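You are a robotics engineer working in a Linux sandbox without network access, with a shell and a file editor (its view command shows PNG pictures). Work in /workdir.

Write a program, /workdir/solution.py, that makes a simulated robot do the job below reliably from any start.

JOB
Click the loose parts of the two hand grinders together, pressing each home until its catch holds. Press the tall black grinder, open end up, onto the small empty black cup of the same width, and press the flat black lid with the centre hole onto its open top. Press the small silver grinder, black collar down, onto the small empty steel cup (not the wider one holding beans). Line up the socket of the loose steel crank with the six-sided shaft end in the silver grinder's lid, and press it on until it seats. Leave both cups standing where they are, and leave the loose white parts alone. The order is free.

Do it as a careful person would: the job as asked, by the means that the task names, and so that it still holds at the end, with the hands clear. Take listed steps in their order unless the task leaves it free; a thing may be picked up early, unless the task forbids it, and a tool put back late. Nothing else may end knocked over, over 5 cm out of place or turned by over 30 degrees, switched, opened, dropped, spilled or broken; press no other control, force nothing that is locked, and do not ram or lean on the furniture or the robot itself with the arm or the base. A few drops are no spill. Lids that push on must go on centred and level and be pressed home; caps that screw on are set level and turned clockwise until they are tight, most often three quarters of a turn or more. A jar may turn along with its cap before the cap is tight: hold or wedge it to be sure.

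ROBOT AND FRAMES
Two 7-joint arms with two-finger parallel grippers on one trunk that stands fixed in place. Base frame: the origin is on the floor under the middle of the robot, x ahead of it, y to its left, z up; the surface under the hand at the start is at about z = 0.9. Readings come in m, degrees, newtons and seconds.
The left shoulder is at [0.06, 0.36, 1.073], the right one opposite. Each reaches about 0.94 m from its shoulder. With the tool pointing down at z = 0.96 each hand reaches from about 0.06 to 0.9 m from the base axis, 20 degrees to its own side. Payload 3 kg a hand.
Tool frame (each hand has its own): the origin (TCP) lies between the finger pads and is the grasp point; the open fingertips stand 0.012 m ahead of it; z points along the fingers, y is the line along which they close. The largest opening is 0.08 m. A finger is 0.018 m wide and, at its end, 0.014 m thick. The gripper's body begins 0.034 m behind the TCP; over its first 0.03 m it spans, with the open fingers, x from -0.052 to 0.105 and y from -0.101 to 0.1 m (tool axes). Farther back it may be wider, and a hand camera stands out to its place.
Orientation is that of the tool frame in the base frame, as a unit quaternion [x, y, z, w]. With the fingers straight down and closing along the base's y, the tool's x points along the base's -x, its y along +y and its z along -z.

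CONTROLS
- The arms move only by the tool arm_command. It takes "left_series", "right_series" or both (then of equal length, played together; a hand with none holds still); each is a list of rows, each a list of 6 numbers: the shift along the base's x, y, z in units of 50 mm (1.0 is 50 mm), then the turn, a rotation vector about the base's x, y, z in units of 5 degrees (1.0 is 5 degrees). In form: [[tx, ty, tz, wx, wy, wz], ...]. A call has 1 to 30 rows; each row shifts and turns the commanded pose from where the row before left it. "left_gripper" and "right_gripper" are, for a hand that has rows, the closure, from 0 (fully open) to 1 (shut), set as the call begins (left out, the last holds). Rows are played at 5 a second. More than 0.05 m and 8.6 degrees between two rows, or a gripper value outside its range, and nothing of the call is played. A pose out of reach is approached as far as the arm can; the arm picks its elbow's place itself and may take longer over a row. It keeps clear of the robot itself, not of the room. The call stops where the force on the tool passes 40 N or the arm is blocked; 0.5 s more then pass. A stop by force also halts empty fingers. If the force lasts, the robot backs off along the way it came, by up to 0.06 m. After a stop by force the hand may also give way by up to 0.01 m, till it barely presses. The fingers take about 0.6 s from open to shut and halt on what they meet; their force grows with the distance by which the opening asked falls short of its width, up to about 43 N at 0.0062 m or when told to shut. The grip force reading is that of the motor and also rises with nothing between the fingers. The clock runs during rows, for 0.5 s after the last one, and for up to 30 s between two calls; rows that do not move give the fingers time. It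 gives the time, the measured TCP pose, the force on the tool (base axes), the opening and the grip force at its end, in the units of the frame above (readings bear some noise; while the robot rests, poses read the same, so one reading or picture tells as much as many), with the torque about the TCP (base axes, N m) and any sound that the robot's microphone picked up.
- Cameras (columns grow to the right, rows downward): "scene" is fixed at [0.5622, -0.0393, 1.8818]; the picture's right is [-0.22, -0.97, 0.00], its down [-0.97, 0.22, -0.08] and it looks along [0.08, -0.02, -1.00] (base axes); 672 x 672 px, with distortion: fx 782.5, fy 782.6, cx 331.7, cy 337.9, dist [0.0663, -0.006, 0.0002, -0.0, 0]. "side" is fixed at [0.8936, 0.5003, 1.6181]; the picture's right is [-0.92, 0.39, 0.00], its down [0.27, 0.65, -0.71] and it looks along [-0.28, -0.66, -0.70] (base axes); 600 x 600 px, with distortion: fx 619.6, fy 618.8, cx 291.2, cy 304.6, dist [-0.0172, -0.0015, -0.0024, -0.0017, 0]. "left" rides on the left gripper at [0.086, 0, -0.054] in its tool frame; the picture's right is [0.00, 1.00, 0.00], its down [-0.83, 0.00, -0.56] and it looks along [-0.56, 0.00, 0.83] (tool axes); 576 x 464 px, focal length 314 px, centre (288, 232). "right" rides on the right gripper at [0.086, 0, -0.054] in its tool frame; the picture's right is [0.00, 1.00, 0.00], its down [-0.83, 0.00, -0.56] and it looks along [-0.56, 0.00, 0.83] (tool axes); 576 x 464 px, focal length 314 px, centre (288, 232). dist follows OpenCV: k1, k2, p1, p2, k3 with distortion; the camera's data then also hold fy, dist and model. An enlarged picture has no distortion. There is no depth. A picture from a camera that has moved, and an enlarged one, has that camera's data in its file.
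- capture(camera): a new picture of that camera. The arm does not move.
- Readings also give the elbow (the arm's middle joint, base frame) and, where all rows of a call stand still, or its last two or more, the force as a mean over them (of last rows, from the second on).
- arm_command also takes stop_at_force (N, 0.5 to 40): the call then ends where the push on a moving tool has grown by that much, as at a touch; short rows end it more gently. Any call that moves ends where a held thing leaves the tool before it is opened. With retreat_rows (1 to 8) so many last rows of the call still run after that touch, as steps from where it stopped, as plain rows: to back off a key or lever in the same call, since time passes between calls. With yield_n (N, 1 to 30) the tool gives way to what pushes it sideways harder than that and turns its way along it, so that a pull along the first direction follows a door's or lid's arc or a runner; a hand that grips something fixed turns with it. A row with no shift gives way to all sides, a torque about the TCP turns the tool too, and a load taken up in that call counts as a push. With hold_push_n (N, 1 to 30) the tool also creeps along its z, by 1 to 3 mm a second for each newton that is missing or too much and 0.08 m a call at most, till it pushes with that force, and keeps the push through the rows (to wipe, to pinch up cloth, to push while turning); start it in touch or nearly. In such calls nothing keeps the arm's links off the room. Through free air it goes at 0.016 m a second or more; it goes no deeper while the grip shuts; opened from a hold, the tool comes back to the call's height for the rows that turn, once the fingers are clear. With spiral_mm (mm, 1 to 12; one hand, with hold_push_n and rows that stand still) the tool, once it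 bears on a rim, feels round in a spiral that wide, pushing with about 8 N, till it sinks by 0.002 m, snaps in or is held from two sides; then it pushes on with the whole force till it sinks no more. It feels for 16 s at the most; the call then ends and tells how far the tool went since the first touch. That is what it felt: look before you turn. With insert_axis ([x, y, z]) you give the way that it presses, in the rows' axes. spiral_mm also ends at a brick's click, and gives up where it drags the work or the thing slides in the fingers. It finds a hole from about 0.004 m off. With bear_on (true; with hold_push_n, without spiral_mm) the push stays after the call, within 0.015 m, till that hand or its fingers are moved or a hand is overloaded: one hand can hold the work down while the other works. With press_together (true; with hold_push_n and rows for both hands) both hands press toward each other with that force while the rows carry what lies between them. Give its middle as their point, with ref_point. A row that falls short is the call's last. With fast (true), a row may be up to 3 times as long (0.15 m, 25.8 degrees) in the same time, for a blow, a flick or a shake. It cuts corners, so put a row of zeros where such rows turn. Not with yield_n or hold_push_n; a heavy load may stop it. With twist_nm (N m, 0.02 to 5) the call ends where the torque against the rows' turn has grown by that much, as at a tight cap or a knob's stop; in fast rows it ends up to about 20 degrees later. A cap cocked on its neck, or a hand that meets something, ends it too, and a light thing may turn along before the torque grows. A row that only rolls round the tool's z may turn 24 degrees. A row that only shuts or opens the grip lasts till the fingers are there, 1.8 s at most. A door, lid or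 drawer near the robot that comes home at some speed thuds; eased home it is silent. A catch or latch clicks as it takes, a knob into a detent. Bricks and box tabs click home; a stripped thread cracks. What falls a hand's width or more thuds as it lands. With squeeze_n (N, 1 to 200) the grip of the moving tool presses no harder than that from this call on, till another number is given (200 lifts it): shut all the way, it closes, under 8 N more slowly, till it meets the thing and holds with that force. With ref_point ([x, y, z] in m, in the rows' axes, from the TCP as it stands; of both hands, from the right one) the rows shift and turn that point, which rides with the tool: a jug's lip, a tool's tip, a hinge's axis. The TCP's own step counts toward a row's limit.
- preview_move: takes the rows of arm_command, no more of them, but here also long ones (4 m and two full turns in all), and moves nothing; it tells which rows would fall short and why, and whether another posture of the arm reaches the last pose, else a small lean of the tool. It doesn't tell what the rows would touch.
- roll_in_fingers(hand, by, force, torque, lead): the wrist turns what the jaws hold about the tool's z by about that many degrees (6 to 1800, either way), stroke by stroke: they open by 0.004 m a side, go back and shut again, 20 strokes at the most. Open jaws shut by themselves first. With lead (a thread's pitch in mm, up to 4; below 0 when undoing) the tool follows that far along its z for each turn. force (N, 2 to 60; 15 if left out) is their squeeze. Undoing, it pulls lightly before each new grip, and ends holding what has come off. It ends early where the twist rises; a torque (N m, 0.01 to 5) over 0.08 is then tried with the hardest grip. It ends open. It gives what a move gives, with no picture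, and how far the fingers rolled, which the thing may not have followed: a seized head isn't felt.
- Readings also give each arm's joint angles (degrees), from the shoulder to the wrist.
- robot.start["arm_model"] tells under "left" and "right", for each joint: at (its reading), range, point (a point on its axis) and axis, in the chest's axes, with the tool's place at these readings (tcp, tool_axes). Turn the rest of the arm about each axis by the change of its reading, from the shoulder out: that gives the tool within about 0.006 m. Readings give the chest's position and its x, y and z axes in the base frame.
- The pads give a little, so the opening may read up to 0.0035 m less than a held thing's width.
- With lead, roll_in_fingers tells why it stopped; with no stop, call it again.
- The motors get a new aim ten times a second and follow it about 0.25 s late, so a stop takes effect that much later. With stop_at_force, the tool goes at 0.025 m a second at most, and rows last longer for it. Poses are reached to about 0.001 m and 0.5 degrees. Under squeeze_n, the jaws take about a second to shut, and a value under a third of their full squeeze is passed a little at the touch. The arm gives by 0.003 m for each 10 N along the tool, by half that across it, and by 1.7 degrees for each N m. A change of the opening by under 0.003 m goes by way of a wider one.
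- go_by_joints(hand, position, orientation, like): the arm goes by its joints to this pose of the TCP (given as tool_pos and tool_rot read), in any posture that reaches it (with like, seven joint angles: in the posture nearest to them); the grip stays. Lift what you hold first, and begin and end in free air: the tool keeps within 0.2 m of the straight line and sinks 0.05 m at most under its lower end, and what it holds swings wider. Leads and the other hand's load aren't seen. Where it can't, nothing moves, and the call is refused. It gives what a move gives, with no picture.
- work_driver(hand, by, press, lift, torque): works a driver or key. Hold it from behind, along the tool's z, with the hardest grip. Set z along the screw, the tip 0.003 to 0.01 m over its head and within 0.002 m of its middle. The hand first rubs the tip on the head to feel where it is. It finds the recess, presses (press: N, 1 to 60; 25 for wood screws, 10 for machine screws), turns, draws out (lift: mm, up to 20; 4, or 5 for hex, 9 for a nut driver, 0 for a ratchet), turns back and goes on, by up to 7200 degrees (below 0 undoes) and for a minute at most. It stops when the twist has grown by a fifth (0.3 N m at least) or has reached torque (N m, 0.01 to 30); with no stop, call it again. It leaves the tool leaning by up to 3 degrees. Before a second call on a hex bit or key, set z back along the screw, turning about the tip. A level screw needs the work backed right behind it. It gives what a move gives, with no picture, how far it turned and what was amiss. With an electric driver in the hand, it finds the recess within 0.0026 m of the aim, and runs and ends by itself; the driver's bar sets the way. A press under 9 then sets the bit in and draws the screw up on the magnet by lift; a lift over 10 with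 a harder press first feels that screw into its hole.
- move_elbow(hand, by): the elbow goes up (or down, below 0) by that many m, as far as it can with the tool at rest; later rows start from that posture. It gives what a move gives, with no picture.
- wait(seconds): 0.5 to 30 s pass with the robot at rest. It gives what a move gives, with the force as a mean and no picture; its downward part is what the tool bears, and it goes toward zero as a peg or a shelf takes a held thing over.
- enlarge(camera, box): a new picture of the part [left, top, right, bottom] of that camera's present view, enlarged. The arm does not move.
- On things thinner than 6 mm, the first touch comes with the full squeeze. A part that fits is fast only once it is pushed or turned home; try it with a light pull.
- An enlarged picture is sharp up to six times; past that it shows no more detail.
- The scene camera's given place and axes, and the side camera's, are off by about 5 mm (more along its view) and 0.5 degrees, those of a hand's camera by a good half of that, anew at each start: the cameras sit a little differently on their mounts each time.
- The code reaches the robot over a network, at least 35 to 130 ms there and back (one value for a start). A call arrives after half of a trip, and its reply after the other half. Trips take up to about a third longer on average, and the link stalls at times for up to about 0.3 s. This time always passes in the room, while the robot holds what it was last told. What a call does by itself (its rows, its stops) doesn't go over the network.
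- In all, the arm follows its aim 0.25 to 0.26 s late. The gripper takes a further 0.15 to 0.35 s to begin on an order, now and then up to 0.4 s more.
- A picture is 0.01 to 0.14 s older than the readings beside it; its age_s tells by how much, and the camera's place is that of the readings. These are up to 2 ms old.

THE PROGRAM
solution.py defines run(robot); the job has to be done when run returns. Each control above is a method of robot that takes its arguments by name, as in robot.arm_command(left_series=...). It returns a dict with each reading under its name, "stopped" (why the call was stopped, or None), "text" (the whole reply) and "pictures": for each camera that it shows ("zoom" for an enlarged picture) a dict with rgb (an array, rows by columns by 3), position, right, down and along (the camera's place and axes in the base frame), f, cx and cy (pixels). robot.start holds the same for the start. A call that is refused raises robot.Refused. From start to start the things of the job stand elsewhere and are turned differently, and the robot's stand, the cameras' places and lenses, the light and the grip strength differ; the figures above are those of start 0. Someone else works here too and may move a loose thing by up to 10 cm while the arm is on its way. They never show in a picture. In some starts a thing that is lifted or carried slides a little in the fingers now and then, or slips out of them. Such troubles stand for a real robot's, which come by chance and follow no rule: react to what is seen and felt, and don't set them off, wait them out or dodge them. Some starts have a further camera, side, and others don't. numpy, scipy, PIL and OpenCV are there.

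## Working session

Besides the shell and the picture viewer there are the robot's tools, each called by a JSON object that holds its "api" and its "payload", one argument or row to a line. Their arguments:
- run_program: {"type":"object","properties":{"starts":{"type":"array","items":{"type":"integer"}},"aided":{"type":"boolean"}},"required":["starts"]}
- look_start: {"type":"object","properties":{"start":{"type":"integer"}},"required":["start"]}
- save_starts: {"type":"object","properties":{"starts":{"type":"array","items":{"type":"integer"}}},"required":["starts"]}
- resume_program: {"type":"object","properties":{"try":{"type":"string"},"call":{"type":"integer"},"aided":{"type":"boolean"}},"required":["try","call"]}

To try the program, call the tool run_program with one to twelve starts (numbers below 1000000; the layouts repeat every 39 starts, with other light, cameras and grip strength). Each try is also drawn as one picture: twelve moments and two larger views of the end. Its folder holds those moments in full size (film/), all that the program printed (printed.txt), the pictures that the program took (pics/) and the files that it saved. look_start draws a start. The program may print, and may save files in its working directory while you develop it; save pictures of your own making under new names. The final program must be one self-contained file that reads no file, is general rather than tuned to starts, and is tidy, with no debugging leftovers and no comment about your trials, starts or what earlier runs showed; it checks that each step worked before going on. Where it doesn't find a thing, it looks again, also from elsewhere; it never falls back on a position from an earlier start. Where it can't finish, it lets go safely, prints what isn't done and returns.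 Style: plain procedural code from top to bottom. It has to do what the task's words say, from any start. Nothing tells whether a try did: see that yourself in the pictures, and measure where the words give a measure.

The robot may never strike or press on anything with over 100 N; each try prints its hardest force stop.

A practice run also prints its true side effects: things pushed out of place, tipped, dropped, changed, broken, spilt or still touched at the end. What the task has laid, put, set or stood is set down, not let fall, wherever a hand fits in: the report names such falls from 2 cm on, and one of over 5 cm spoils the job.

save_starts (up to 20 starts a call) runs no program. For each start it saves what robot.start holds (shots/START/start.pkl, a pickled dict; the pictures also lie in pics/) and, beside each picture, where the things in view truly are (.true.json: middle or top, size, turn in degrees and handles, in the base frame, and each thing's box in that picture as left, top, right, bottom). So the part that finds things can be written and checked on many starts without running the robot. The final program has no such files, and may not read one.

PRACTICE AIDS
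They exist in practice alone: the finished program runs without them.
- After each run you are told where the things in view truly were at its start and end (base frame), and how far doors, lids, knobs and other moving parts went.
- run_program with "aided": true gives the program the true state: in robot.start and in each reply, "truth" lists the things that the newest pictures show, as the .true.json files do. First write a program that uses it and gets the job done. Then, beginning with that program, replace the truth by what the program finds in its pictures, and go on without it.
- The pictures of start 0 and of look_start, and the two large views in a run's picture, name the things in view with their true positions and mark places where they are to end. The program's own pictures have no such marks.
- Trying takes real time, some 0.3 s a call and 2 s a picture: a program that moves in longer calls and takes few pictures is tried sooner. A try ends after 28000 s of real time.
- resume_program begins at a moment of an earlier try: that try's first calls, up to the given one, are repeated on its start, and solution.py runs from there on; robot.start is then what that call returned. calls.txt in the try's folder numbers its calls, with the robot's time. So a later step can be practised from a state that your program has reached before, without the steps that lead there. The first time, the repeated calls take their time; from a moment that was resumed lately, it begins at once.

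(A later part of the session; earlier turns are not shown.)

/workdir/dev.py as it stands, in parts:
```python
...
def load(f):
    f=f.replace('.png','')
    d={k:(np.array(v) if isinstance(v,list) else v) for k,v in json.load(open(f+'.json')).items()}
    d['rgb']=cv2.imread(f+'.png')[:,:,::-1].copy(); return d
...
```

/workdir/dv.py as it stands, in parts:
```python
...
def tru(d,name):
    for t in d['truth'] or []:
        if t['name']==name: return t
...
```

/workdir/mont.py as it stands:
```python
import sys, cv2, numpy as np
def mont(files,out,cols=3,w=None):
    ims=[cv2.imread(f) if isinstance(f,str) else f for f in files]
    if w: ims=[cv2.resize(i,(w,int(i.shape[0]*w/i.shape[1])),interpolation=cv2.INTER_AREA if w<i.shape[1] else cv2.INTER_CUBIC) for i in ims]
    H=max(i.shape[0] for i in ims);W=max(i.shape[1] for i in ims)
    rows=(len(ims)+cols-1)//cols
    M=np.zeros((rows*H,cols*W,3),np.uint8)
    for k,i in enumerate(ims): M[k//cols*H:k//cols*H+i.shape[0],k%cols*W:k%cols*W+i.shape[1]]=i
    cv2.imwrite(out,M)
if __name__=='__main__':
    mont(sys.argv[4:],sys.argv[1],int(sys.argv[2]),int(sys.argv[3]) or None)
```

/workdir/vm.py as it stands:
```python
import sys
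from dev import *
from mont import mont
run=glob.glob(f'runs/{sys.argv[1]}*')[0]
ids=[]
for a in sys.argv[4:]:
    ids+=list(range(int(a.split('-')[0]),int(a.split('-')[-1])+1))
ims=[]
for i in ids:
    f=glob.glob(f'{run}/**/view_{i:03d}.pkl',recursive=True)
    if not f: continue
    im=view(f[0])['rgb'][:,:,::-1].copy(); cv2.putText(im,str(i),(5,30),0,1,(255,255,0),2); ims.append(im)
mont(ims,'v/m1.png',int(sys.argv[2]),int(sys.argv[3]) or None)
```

```bash
cd /workdir; cat > lg.sh <<'EOF'
# the non-motion lines of a run's print-out
grep -v '^[0-9.]* [lr] ' runs/$1*/printed.txt | grep -v '^$' | grep -v '^   rim' | cut -c1-${2:-170}
EOF
sh lg.sh 009; grep -n "stopped\|heard" runs/009_start0/printed.txt | cut -c1-330
```

```text
ERR the left hand did not reach its place (out of reach)
SURVEY {'black cup': ([0.684, 0.136, 0.952], 0), 'black grinder': ([0.81, -0.04, 1.022], 0), 'steel cup': ([0.723, -0.033, 0.952], 0), 'lid': ([0.77, 0.23, 0.913], 0), 's
PLAN black grinder right 25 10.2
PLAN silver grinder right 5 2.5
   cal right silver grinder [ 790.03 -300.08 1005.37   23.33   -1.47    0.04    2.2     5.56    0.5    -2.2 ] 0.354
   top steel cup [723.17 -33.09 951.09  23.51] 0.239
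   top silver grinder [ 789.93 -300.   1006.02   23.27] 0.084
PLAN silver grinder right 5 2.4
   again silver grinder 19 [-0.45  0.17  0.  ] 0.0 0.6
   grip silver grinder 20 tip [ 0.16 -0.17 -0.95] turn [-0.2  0.4 -0. ] 0.68 [('TRUE', array([  0.3,   0.3, -45.6]), 90.0, 0)]
   grip silver grinder 21 tip [ 0.21 -0.17 -0.69] turn [-0.1  0.1 -0. ] 0.65 [('TRUE', array([  0.2,   0.4, -45.4]), 114.0, 0)]
   again steel cup 22 [-0.32 -0.17  0.  ] 0.0 0.37
FEEL silver grinder [0. 0. 0.] [-0.1  0.4  1. ]
LEFT silver grinder 1.0 True
   TRUE silver grinder 23 [0.723, -0.033, 0.99] 114.0 0
PLAN black grinder right 25 51.2
PLAN crank right 10 7.3
   top silver grinder [ 722.9   -33.26 1036.26   23.16] 0.109
   shaft -6.8 0.79 [114.0]
   crank [ 659.99 -228.32  914.79] [90.3 11.  -0. ] 0.74
   crank [ 660.07 -228.32  914.6 ] [90.3 11.   0. ] 0.68
PLAN crank right 10 7.1
   again crank 28 [-0.04  0.22  0.  ] 0.0 0.67
   grip crank 29 tip [-0.61  0.05  0.71] turn [-0.1 -0.3 -0.5] 0.61 [('TRUE', array([47.9, -0.4, -3.2]), 90.0, 11)]
   grip crank 30 tip [0.14 0.06 0.51] turn [ 0.  -0.1 -0.5] 0.61 [('TRUE', array([47.9, -0.8, -2.6]), 53.0, 0)]
   again silver grinder 31 [-0.56 -0.24  0.  ] 0.0 0.6
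FEEL crank [0. 0. 0.] [-0.2  0.1  4.4]
PRESS 8 [ 725.2  -29.8 1049.7] 0
LEFT crank 4.4 False
   TRUE crank 32 [0.754, 0.005, 1.03] 50.0 12
PRESS 12 [ 724.1  -31.9 1054. ] 1
HOME crank [ 0.1 -0.1  2.8] True
   TRUE crank 33 [0.758, 0.001, 1.037] 44.0 0
PLAN black grinder right 45 87.8
ERR the black cup is not where it was seen
SURVEY {'black cup': ([0.676, 0.041, 0.952], 0), 'black grinder': ([0.81, -0.04, 1.022], 0), 'steel cup': ([0.723, -0.033, 0.952], 0), 'lid': ([0.77, 0.23, 0.913], 0), 's
PLAN black grinder right 45 88.4
   top black cup [675.73  40.94 951.74  23.61] 0.086
   top black grinder [ 810.08  -40.15 1022.42   23.64] 0.176
PLAN black grinder right 45 87.9
   again black grinder 43 [ 4.93 -2.08  0.  ] 0.0 0.51
ERR the black grinder has moved
SURVEY {'black cup': ([0.676, 0.041, 0.952], 0), 'black grinder': ([0.81, -0.04, 1.022], 0), 'steel cup': ([0.723, -0.033, 0.952], 0), 'lid': ([0.77, 0.23, 0.913], 0), 's
PLAN black grinder right 45 88.4
   top black cup [675.78  40.95 950.94  23.76] 0.126
   top black grinder [ 810.11  -39.93 1022.12   23.67] 0.072
PLAN black grinder right 45 88.6
   again black grinder 52 [-0.43  0.79  0.  ] 0.0 0.52
   grip black grinder 53 tip [-0.04  0.39  0.32] turn [ 0.2 -0.1  0. ] 0.56 [('TRUE', array([ -0.5,   0.5, -49.8]), 90.0, 0)]
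   grip black grinder 54 tip [ 1.66  0.49 -1.66] turn [ 0.2 -0.8 -0. ] 0.47 [('TRUE', array([  0.4,  -0.3, -49.2]), -18.0, 1)]
   again black cup 55 [ 0.98 -0.26  0.  ] 0.0 0.08
ERR the black cup is no longer where it was
END {'lid', 'black grinder'} 2 
66:103.8 r 0.7231 -0.0326 1.0173 [23.9 -0.  -5.1] F 0.3 -0.1 0.7 T 0.06 0.05 -0.01 g 0.0465 {'stop_at_force': 4} stopped in row 16 (right hand): the force on the tool changed by as much as was asked; the commanded pose now lies on the row's li ['heard: snap']
103:150.1 r 0.7251 -0.0299 1.0497 [ 53.4   0.  -10.2] F -0.3 -0.2 0.0 T -0.07 0.02 -0.02 g 0.0128 {'stop_at_force': 4} stopped in row 11 (right hand): the force on the tool changed by as much as was asked; the commanded pose now lies on the row's li 
105:151.5 r 0.7252 -0.0298 1.0497 [ 53.4   0.  -10.2] F 0.5 -0.7 0.0 T -0.07 0.0 0.01 g 0.0128 {'stop_at_force': 8} stopped in row 4 (right hand): the force on the tool changed by as much as was asked; the commanded pose now lies on the row's lin 
113:159.4 r 0.7241 -0.0319 1.054 [ 53.3  -0.3 -10.3] F 0.0 -0.3 1.0 T -0.01 0.0 0.0 g 0.0 {'stop_at_force': 12} stopped in row 8 (right hand): the force on the tool changed by as much as was asked; the commanded pose now lies on the row's lin ['heard: snap']
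```

View /workdir/runs/009_start0/film.png

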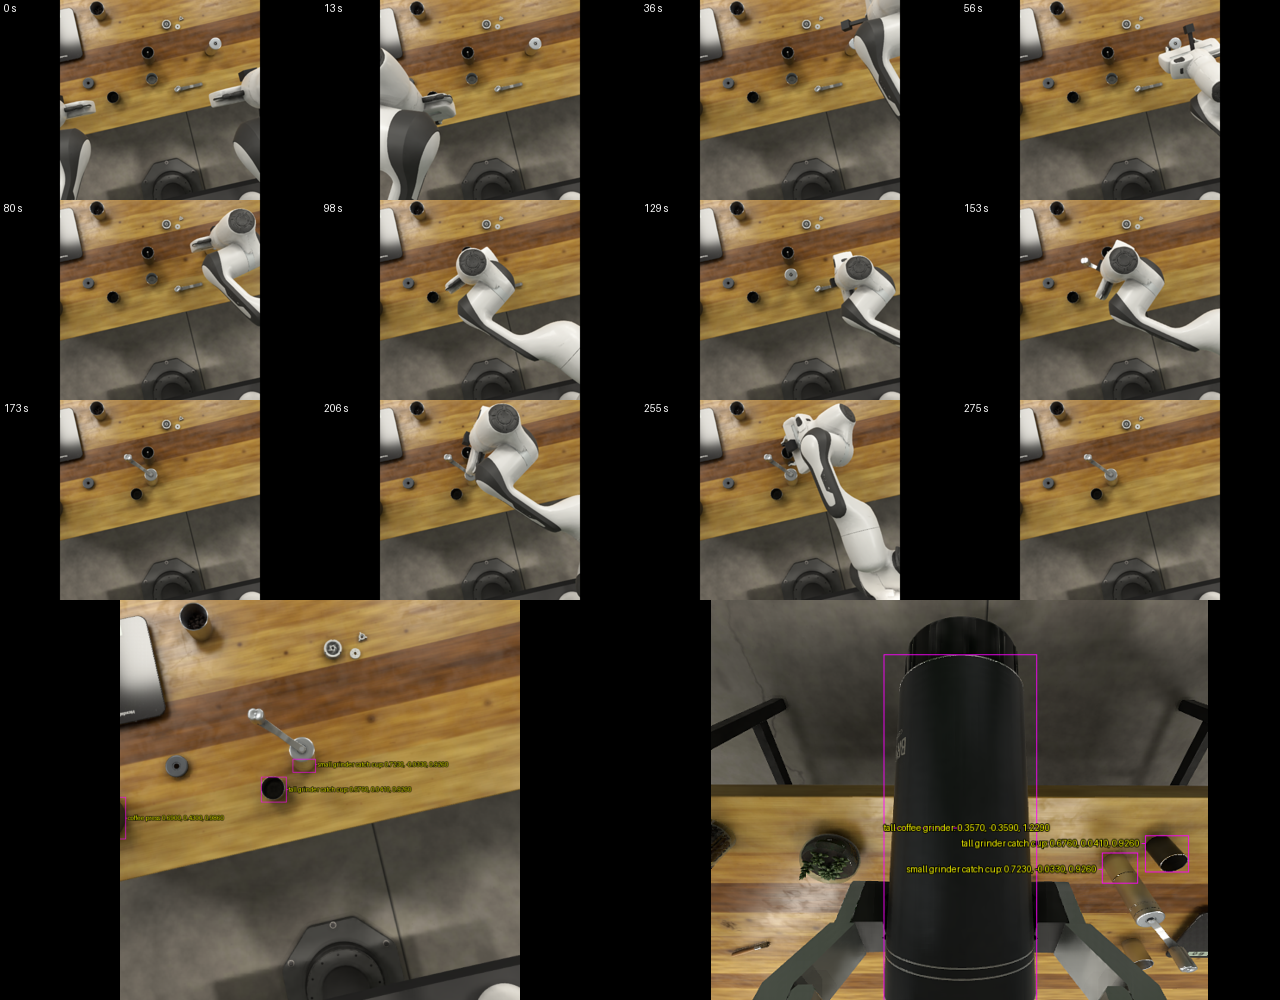

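```bash
cd /workdir; python3 vm.py 009 3 576 32 33 34 43 54 55; sed -n 1,8p runs/009_start0/printed.txt | cut -c1-400; python3 - <<'EOF'
from dv import *
for f in sorted(glob.glob('runs/009_start0/view_*.pkl')):
    d=pickle.load(open(f,'rb')); t=tru(d,'tall grinder catch cup')
    if t: print(d['id'],round(d['time']),t['centre'][:2],end=' | ')
EOF
```

```text
3.0 l 0.38 0.3599 1.2497 [-0.  0.  0.] F -0.4 0.6 -0.7 T 0.0 0.0 -0.01 g 0.0802   
5.5 r 0.3799 -0.3591 1.2502 [-0.  0.  0.] F 0.5 0.5 -0.2 T 0.02 -0.01 0.0 g 0.0802   
7.1 l 0.38 0.3599 1.2498 [-0.  0.  0.] F 0.3 -0.2 0.1 T 0.01 -0.02 -0.02 g 0.0802 {'left_gripper': 0.0}  
9.5 l 0.55 0.3004 1.2796 [0.2 0.1 8.1] F 0.1 -0.5 -0.8 T 0.0 0.01 0.01 g 0.0802   
12.7 l 0.5792 0.1249 1.2797 [-0.2 -0.  21.9] F -0.2 -0.3 0.3 T 0.02 0.03 0.02 g 0.0802   
14.7 l 0.5794 0.1261 1.2807 [ 0.4 -0.  21.8] F 0.3 -0.6 -0.6 T -0.01 0.02 0.0 g 0.0802   
ERR the left hand did not reach its place (out of reach)
17.7 l 0.3799 0.3588 1.2499 [-0.3  0.2  0.5] F -0.4 0.1 0.2 T -0.04 0.0 -0.01 g 0.0802   
1 6 [0.684, 0.136] | 2 6 [0.684, 0.136] | 3 10 [0.684, 0.136] | 4 18 [0.684, 0.136] | 5 18 [0.684, 0.136] | 6 22 [0.684, 0.136] | 7 28 [0.684, 0.136] | 8 36 [0.684, 0.136] | 9 38 [0.684, 0.136] | 10 43 [0.684, 0.136] | 11 47 [0.684, 0.136] | 12 50 [0.684, 0.136] | 13 53 [0.684, 0.136] | 14 56 [0.684, 0.136] | 15 60 [0.684, 0.136] | 16 65 [0.684, 0.136] | 17 70 [0.684, 0.136] | 18 74 [0.684, 0.136] | 19 78 [0.684, 0.136] | 20 89 [0.684, 0.136] | 21 92 [0.684, 0.136] | 22 92 [0.684, 0.136] | 23 107 [0.684, 0.136] | 24 113 [0.684, 0.136] | 25 116 [0.684, 0.136] | 26 121 [0.684, 0.136] | 27 125 [0.684, 0.136] | 28 129 [0.684, 0.136] | 29 142 [0.684, 0.136] | 30 145 [0.684, 0.136] | 31 145 [0.684, 0.136] | 32 154 [0.684, 0.136] | 33 160 [0.684, 0.136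] | 34 168 [0.678, 0.073] | 35 173 [0.676, 0.041] | 36 173 [0.676, 0.041] | 37 177 [0.676, 0.041] | 38 183 [0.676, 0.041] | 39 192 [0.676, 0.041] | 40 195 [0.676, 0.041] | 41 200 [0.676, 0.041] | 42 206 [0.676, 0.041] | 43 210 [0.676, 0.041] | 44 215 [0.676, 0.041] | 45 215 [0.676, 0.041] | 46 219 [0.676, 0.041] | 47 225 [0.676, 0.041] | 48 234 [0.676, 0.041] | 49 237 [0.676, 0.041] | 50 242 [0.676, 0.041] | 51 248 [0.676, 0.041] | 52 252 [0.676, 0.041] | 53 264 [0.676, 0.041] | 54 270 [0.676, 0.041] | 55 270 [0.676, 0.041] | 56 275 [0.676, 0.041] | 
```

View /workdir/v/m1.png

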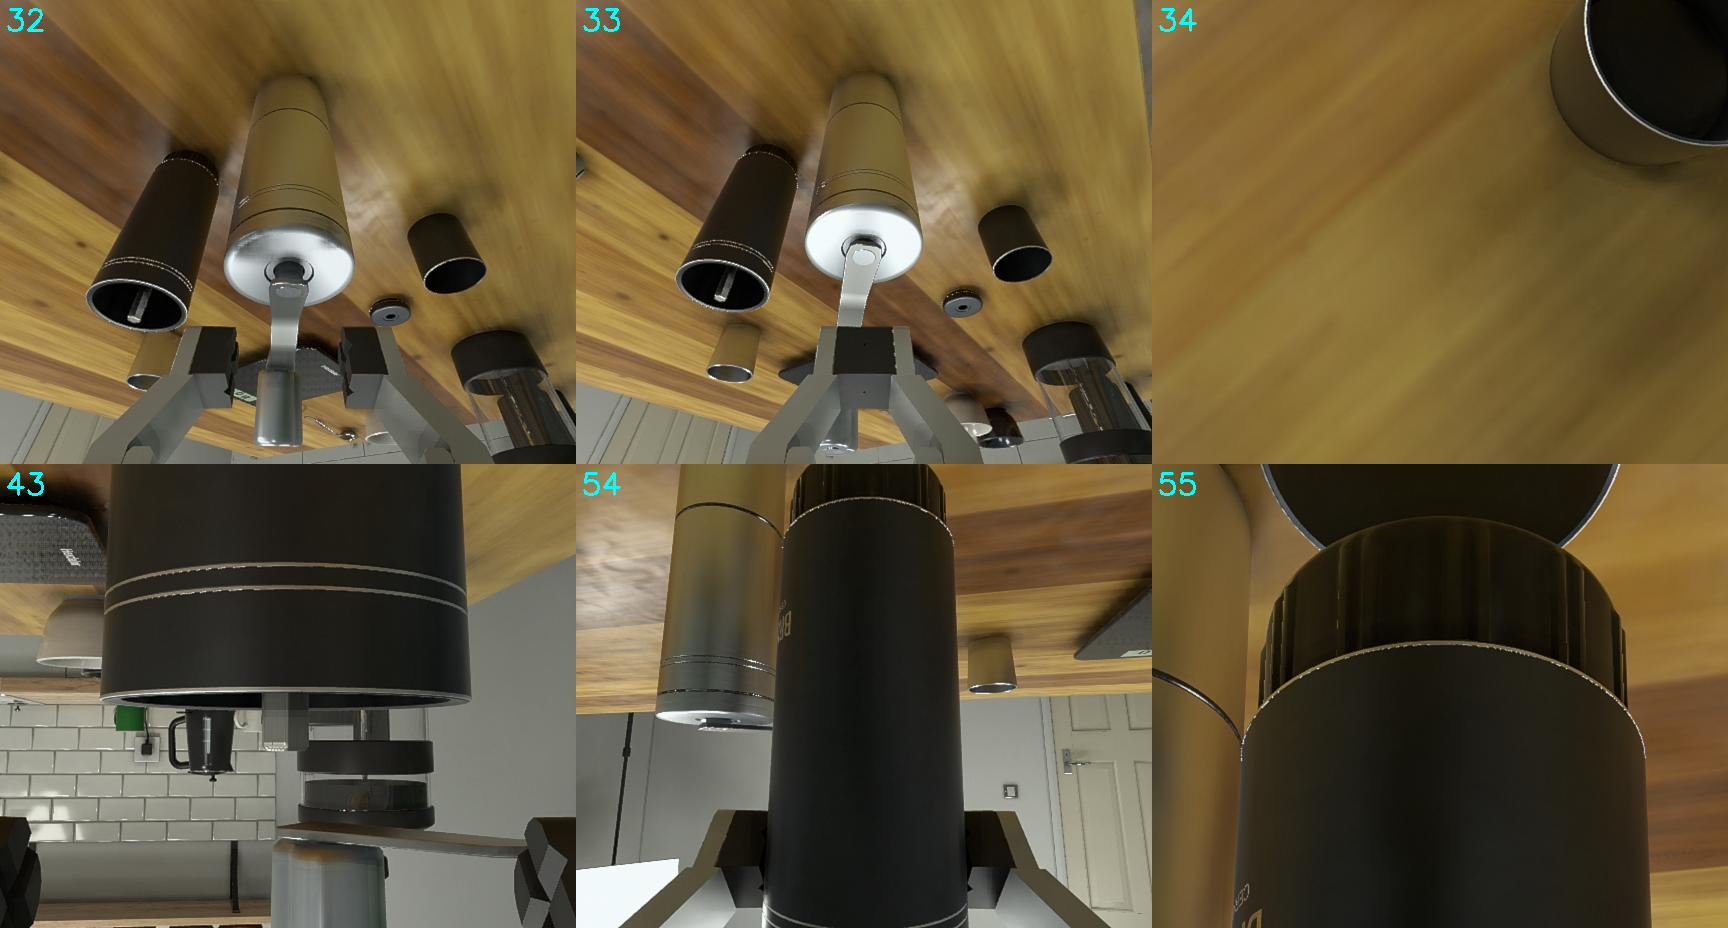

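```bash
cd /workdir; grep -rho "the commanded pose now[^\[]*" runs/00[2-6]*/printed.txt | sort | uniq -c | sort -rn | head -5 | cut -c1-400; sed -n 52,68p runs/009_start0/printed.txt | cut -c1-120
```

```text
85.1 r 0.7902 -0.3001 0.9886 [ 0.2  0.1 -5.2] F 0.3 -0.4 0.3 T 0.03 0.01 0.0 g 0.0673   
86.2 r 0.7901 -0.3001 0.9874 [ 0.2  0.1 -5.2] F -0.3 0.1 0.2 T -0.03 0.01 0.0 g 0.0673   
88.0 r 0.79 -0.3001 0.9875 [ 0.2  0.1 -5.2] F 0.5 0.5 -0.2 T 0.01 -0.02 0.03 g 0.0465 {'right_gripper': 1.0}  
89.3 r 0.7898 -0.3004 1.0171 [ 0.2  0.1 -5.2] F -0.5 -0.9 -1.7 T -0.03 0.0 0.0 g 0.0465   
   grip silver grinder 20 tip [ 0.16 -0.17 -0.95] turn [-0.2  0.4 -0. ] 0.68 [('TRUE', array([  0.3,   0.3, -45.6]), 90.
92.4 r 0.723 -0.0314 1.0609 [24.  -0.2 -5.1] F -0.1 0.9 -0.6 T 0.02 0.0 0.01 g 0.0465   
   grip silver grinder 21 tip [ 0.21 -0.17 -0.69] turn [-0.1  0.1 -0. ] 0.65 [('TRUE', array([  0.2,   0.4, -45.4]), 114
   again steel cup 22 [-0.32 -0.17  0.  ] 0.0 0.37
94.4 r 0.7223 -0.031 1.0337 [24.  -0.2 -5.1] F -0.3 0.1 -1.0 T 0.01 0.03 -0.03 g 0.0465   
95.6 r 0.7233 -0.0323 1.0336 [23.9 -0.1 -5.1] F 0.4 0.8 -1.2 T 0.03 0.0 0.0 g 0.0465   
96.7 r 0.7233 -0.0325 1.0334 [23.9 -0.1 -5.1] F 0.1 -0.3 -0.9 T -0.02 0.0 0.0 g 0.0465   
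97.9 r 0.7228 -0.0323 1.0342 [23.9 -0.1 -5.1] F 0.8 -0.6 -1.7 T -0.02 -0.02 0.02 g 0.0465   
99.0 r 0.7236 -0.0337 1.0331 [23.9 -0.1 -5.1] F 0.1 0.1 -1.5 T -0.02 0.01 -0.02 g 0.0465   
100.2 r 0.7235 -0.0327 1.0341 [24.  -0.2 -5.1] F 0.4 0.8 -0.5 T -0.01 -0.01 0.01 g 0.0465   
103.8 r 0.7231 -0.0326 1.0173 [23.9 -0.  -5.1] F 0.3 -0.1 0.7 T 0.06 0.05 -0.01 g 0.0465 {'stop_at_force': 4} stopped in
FEEL silver grinder [0. 0. 0.] [-0.1  0.4  1. ]
LEFT silver grinder 1.0 True
```

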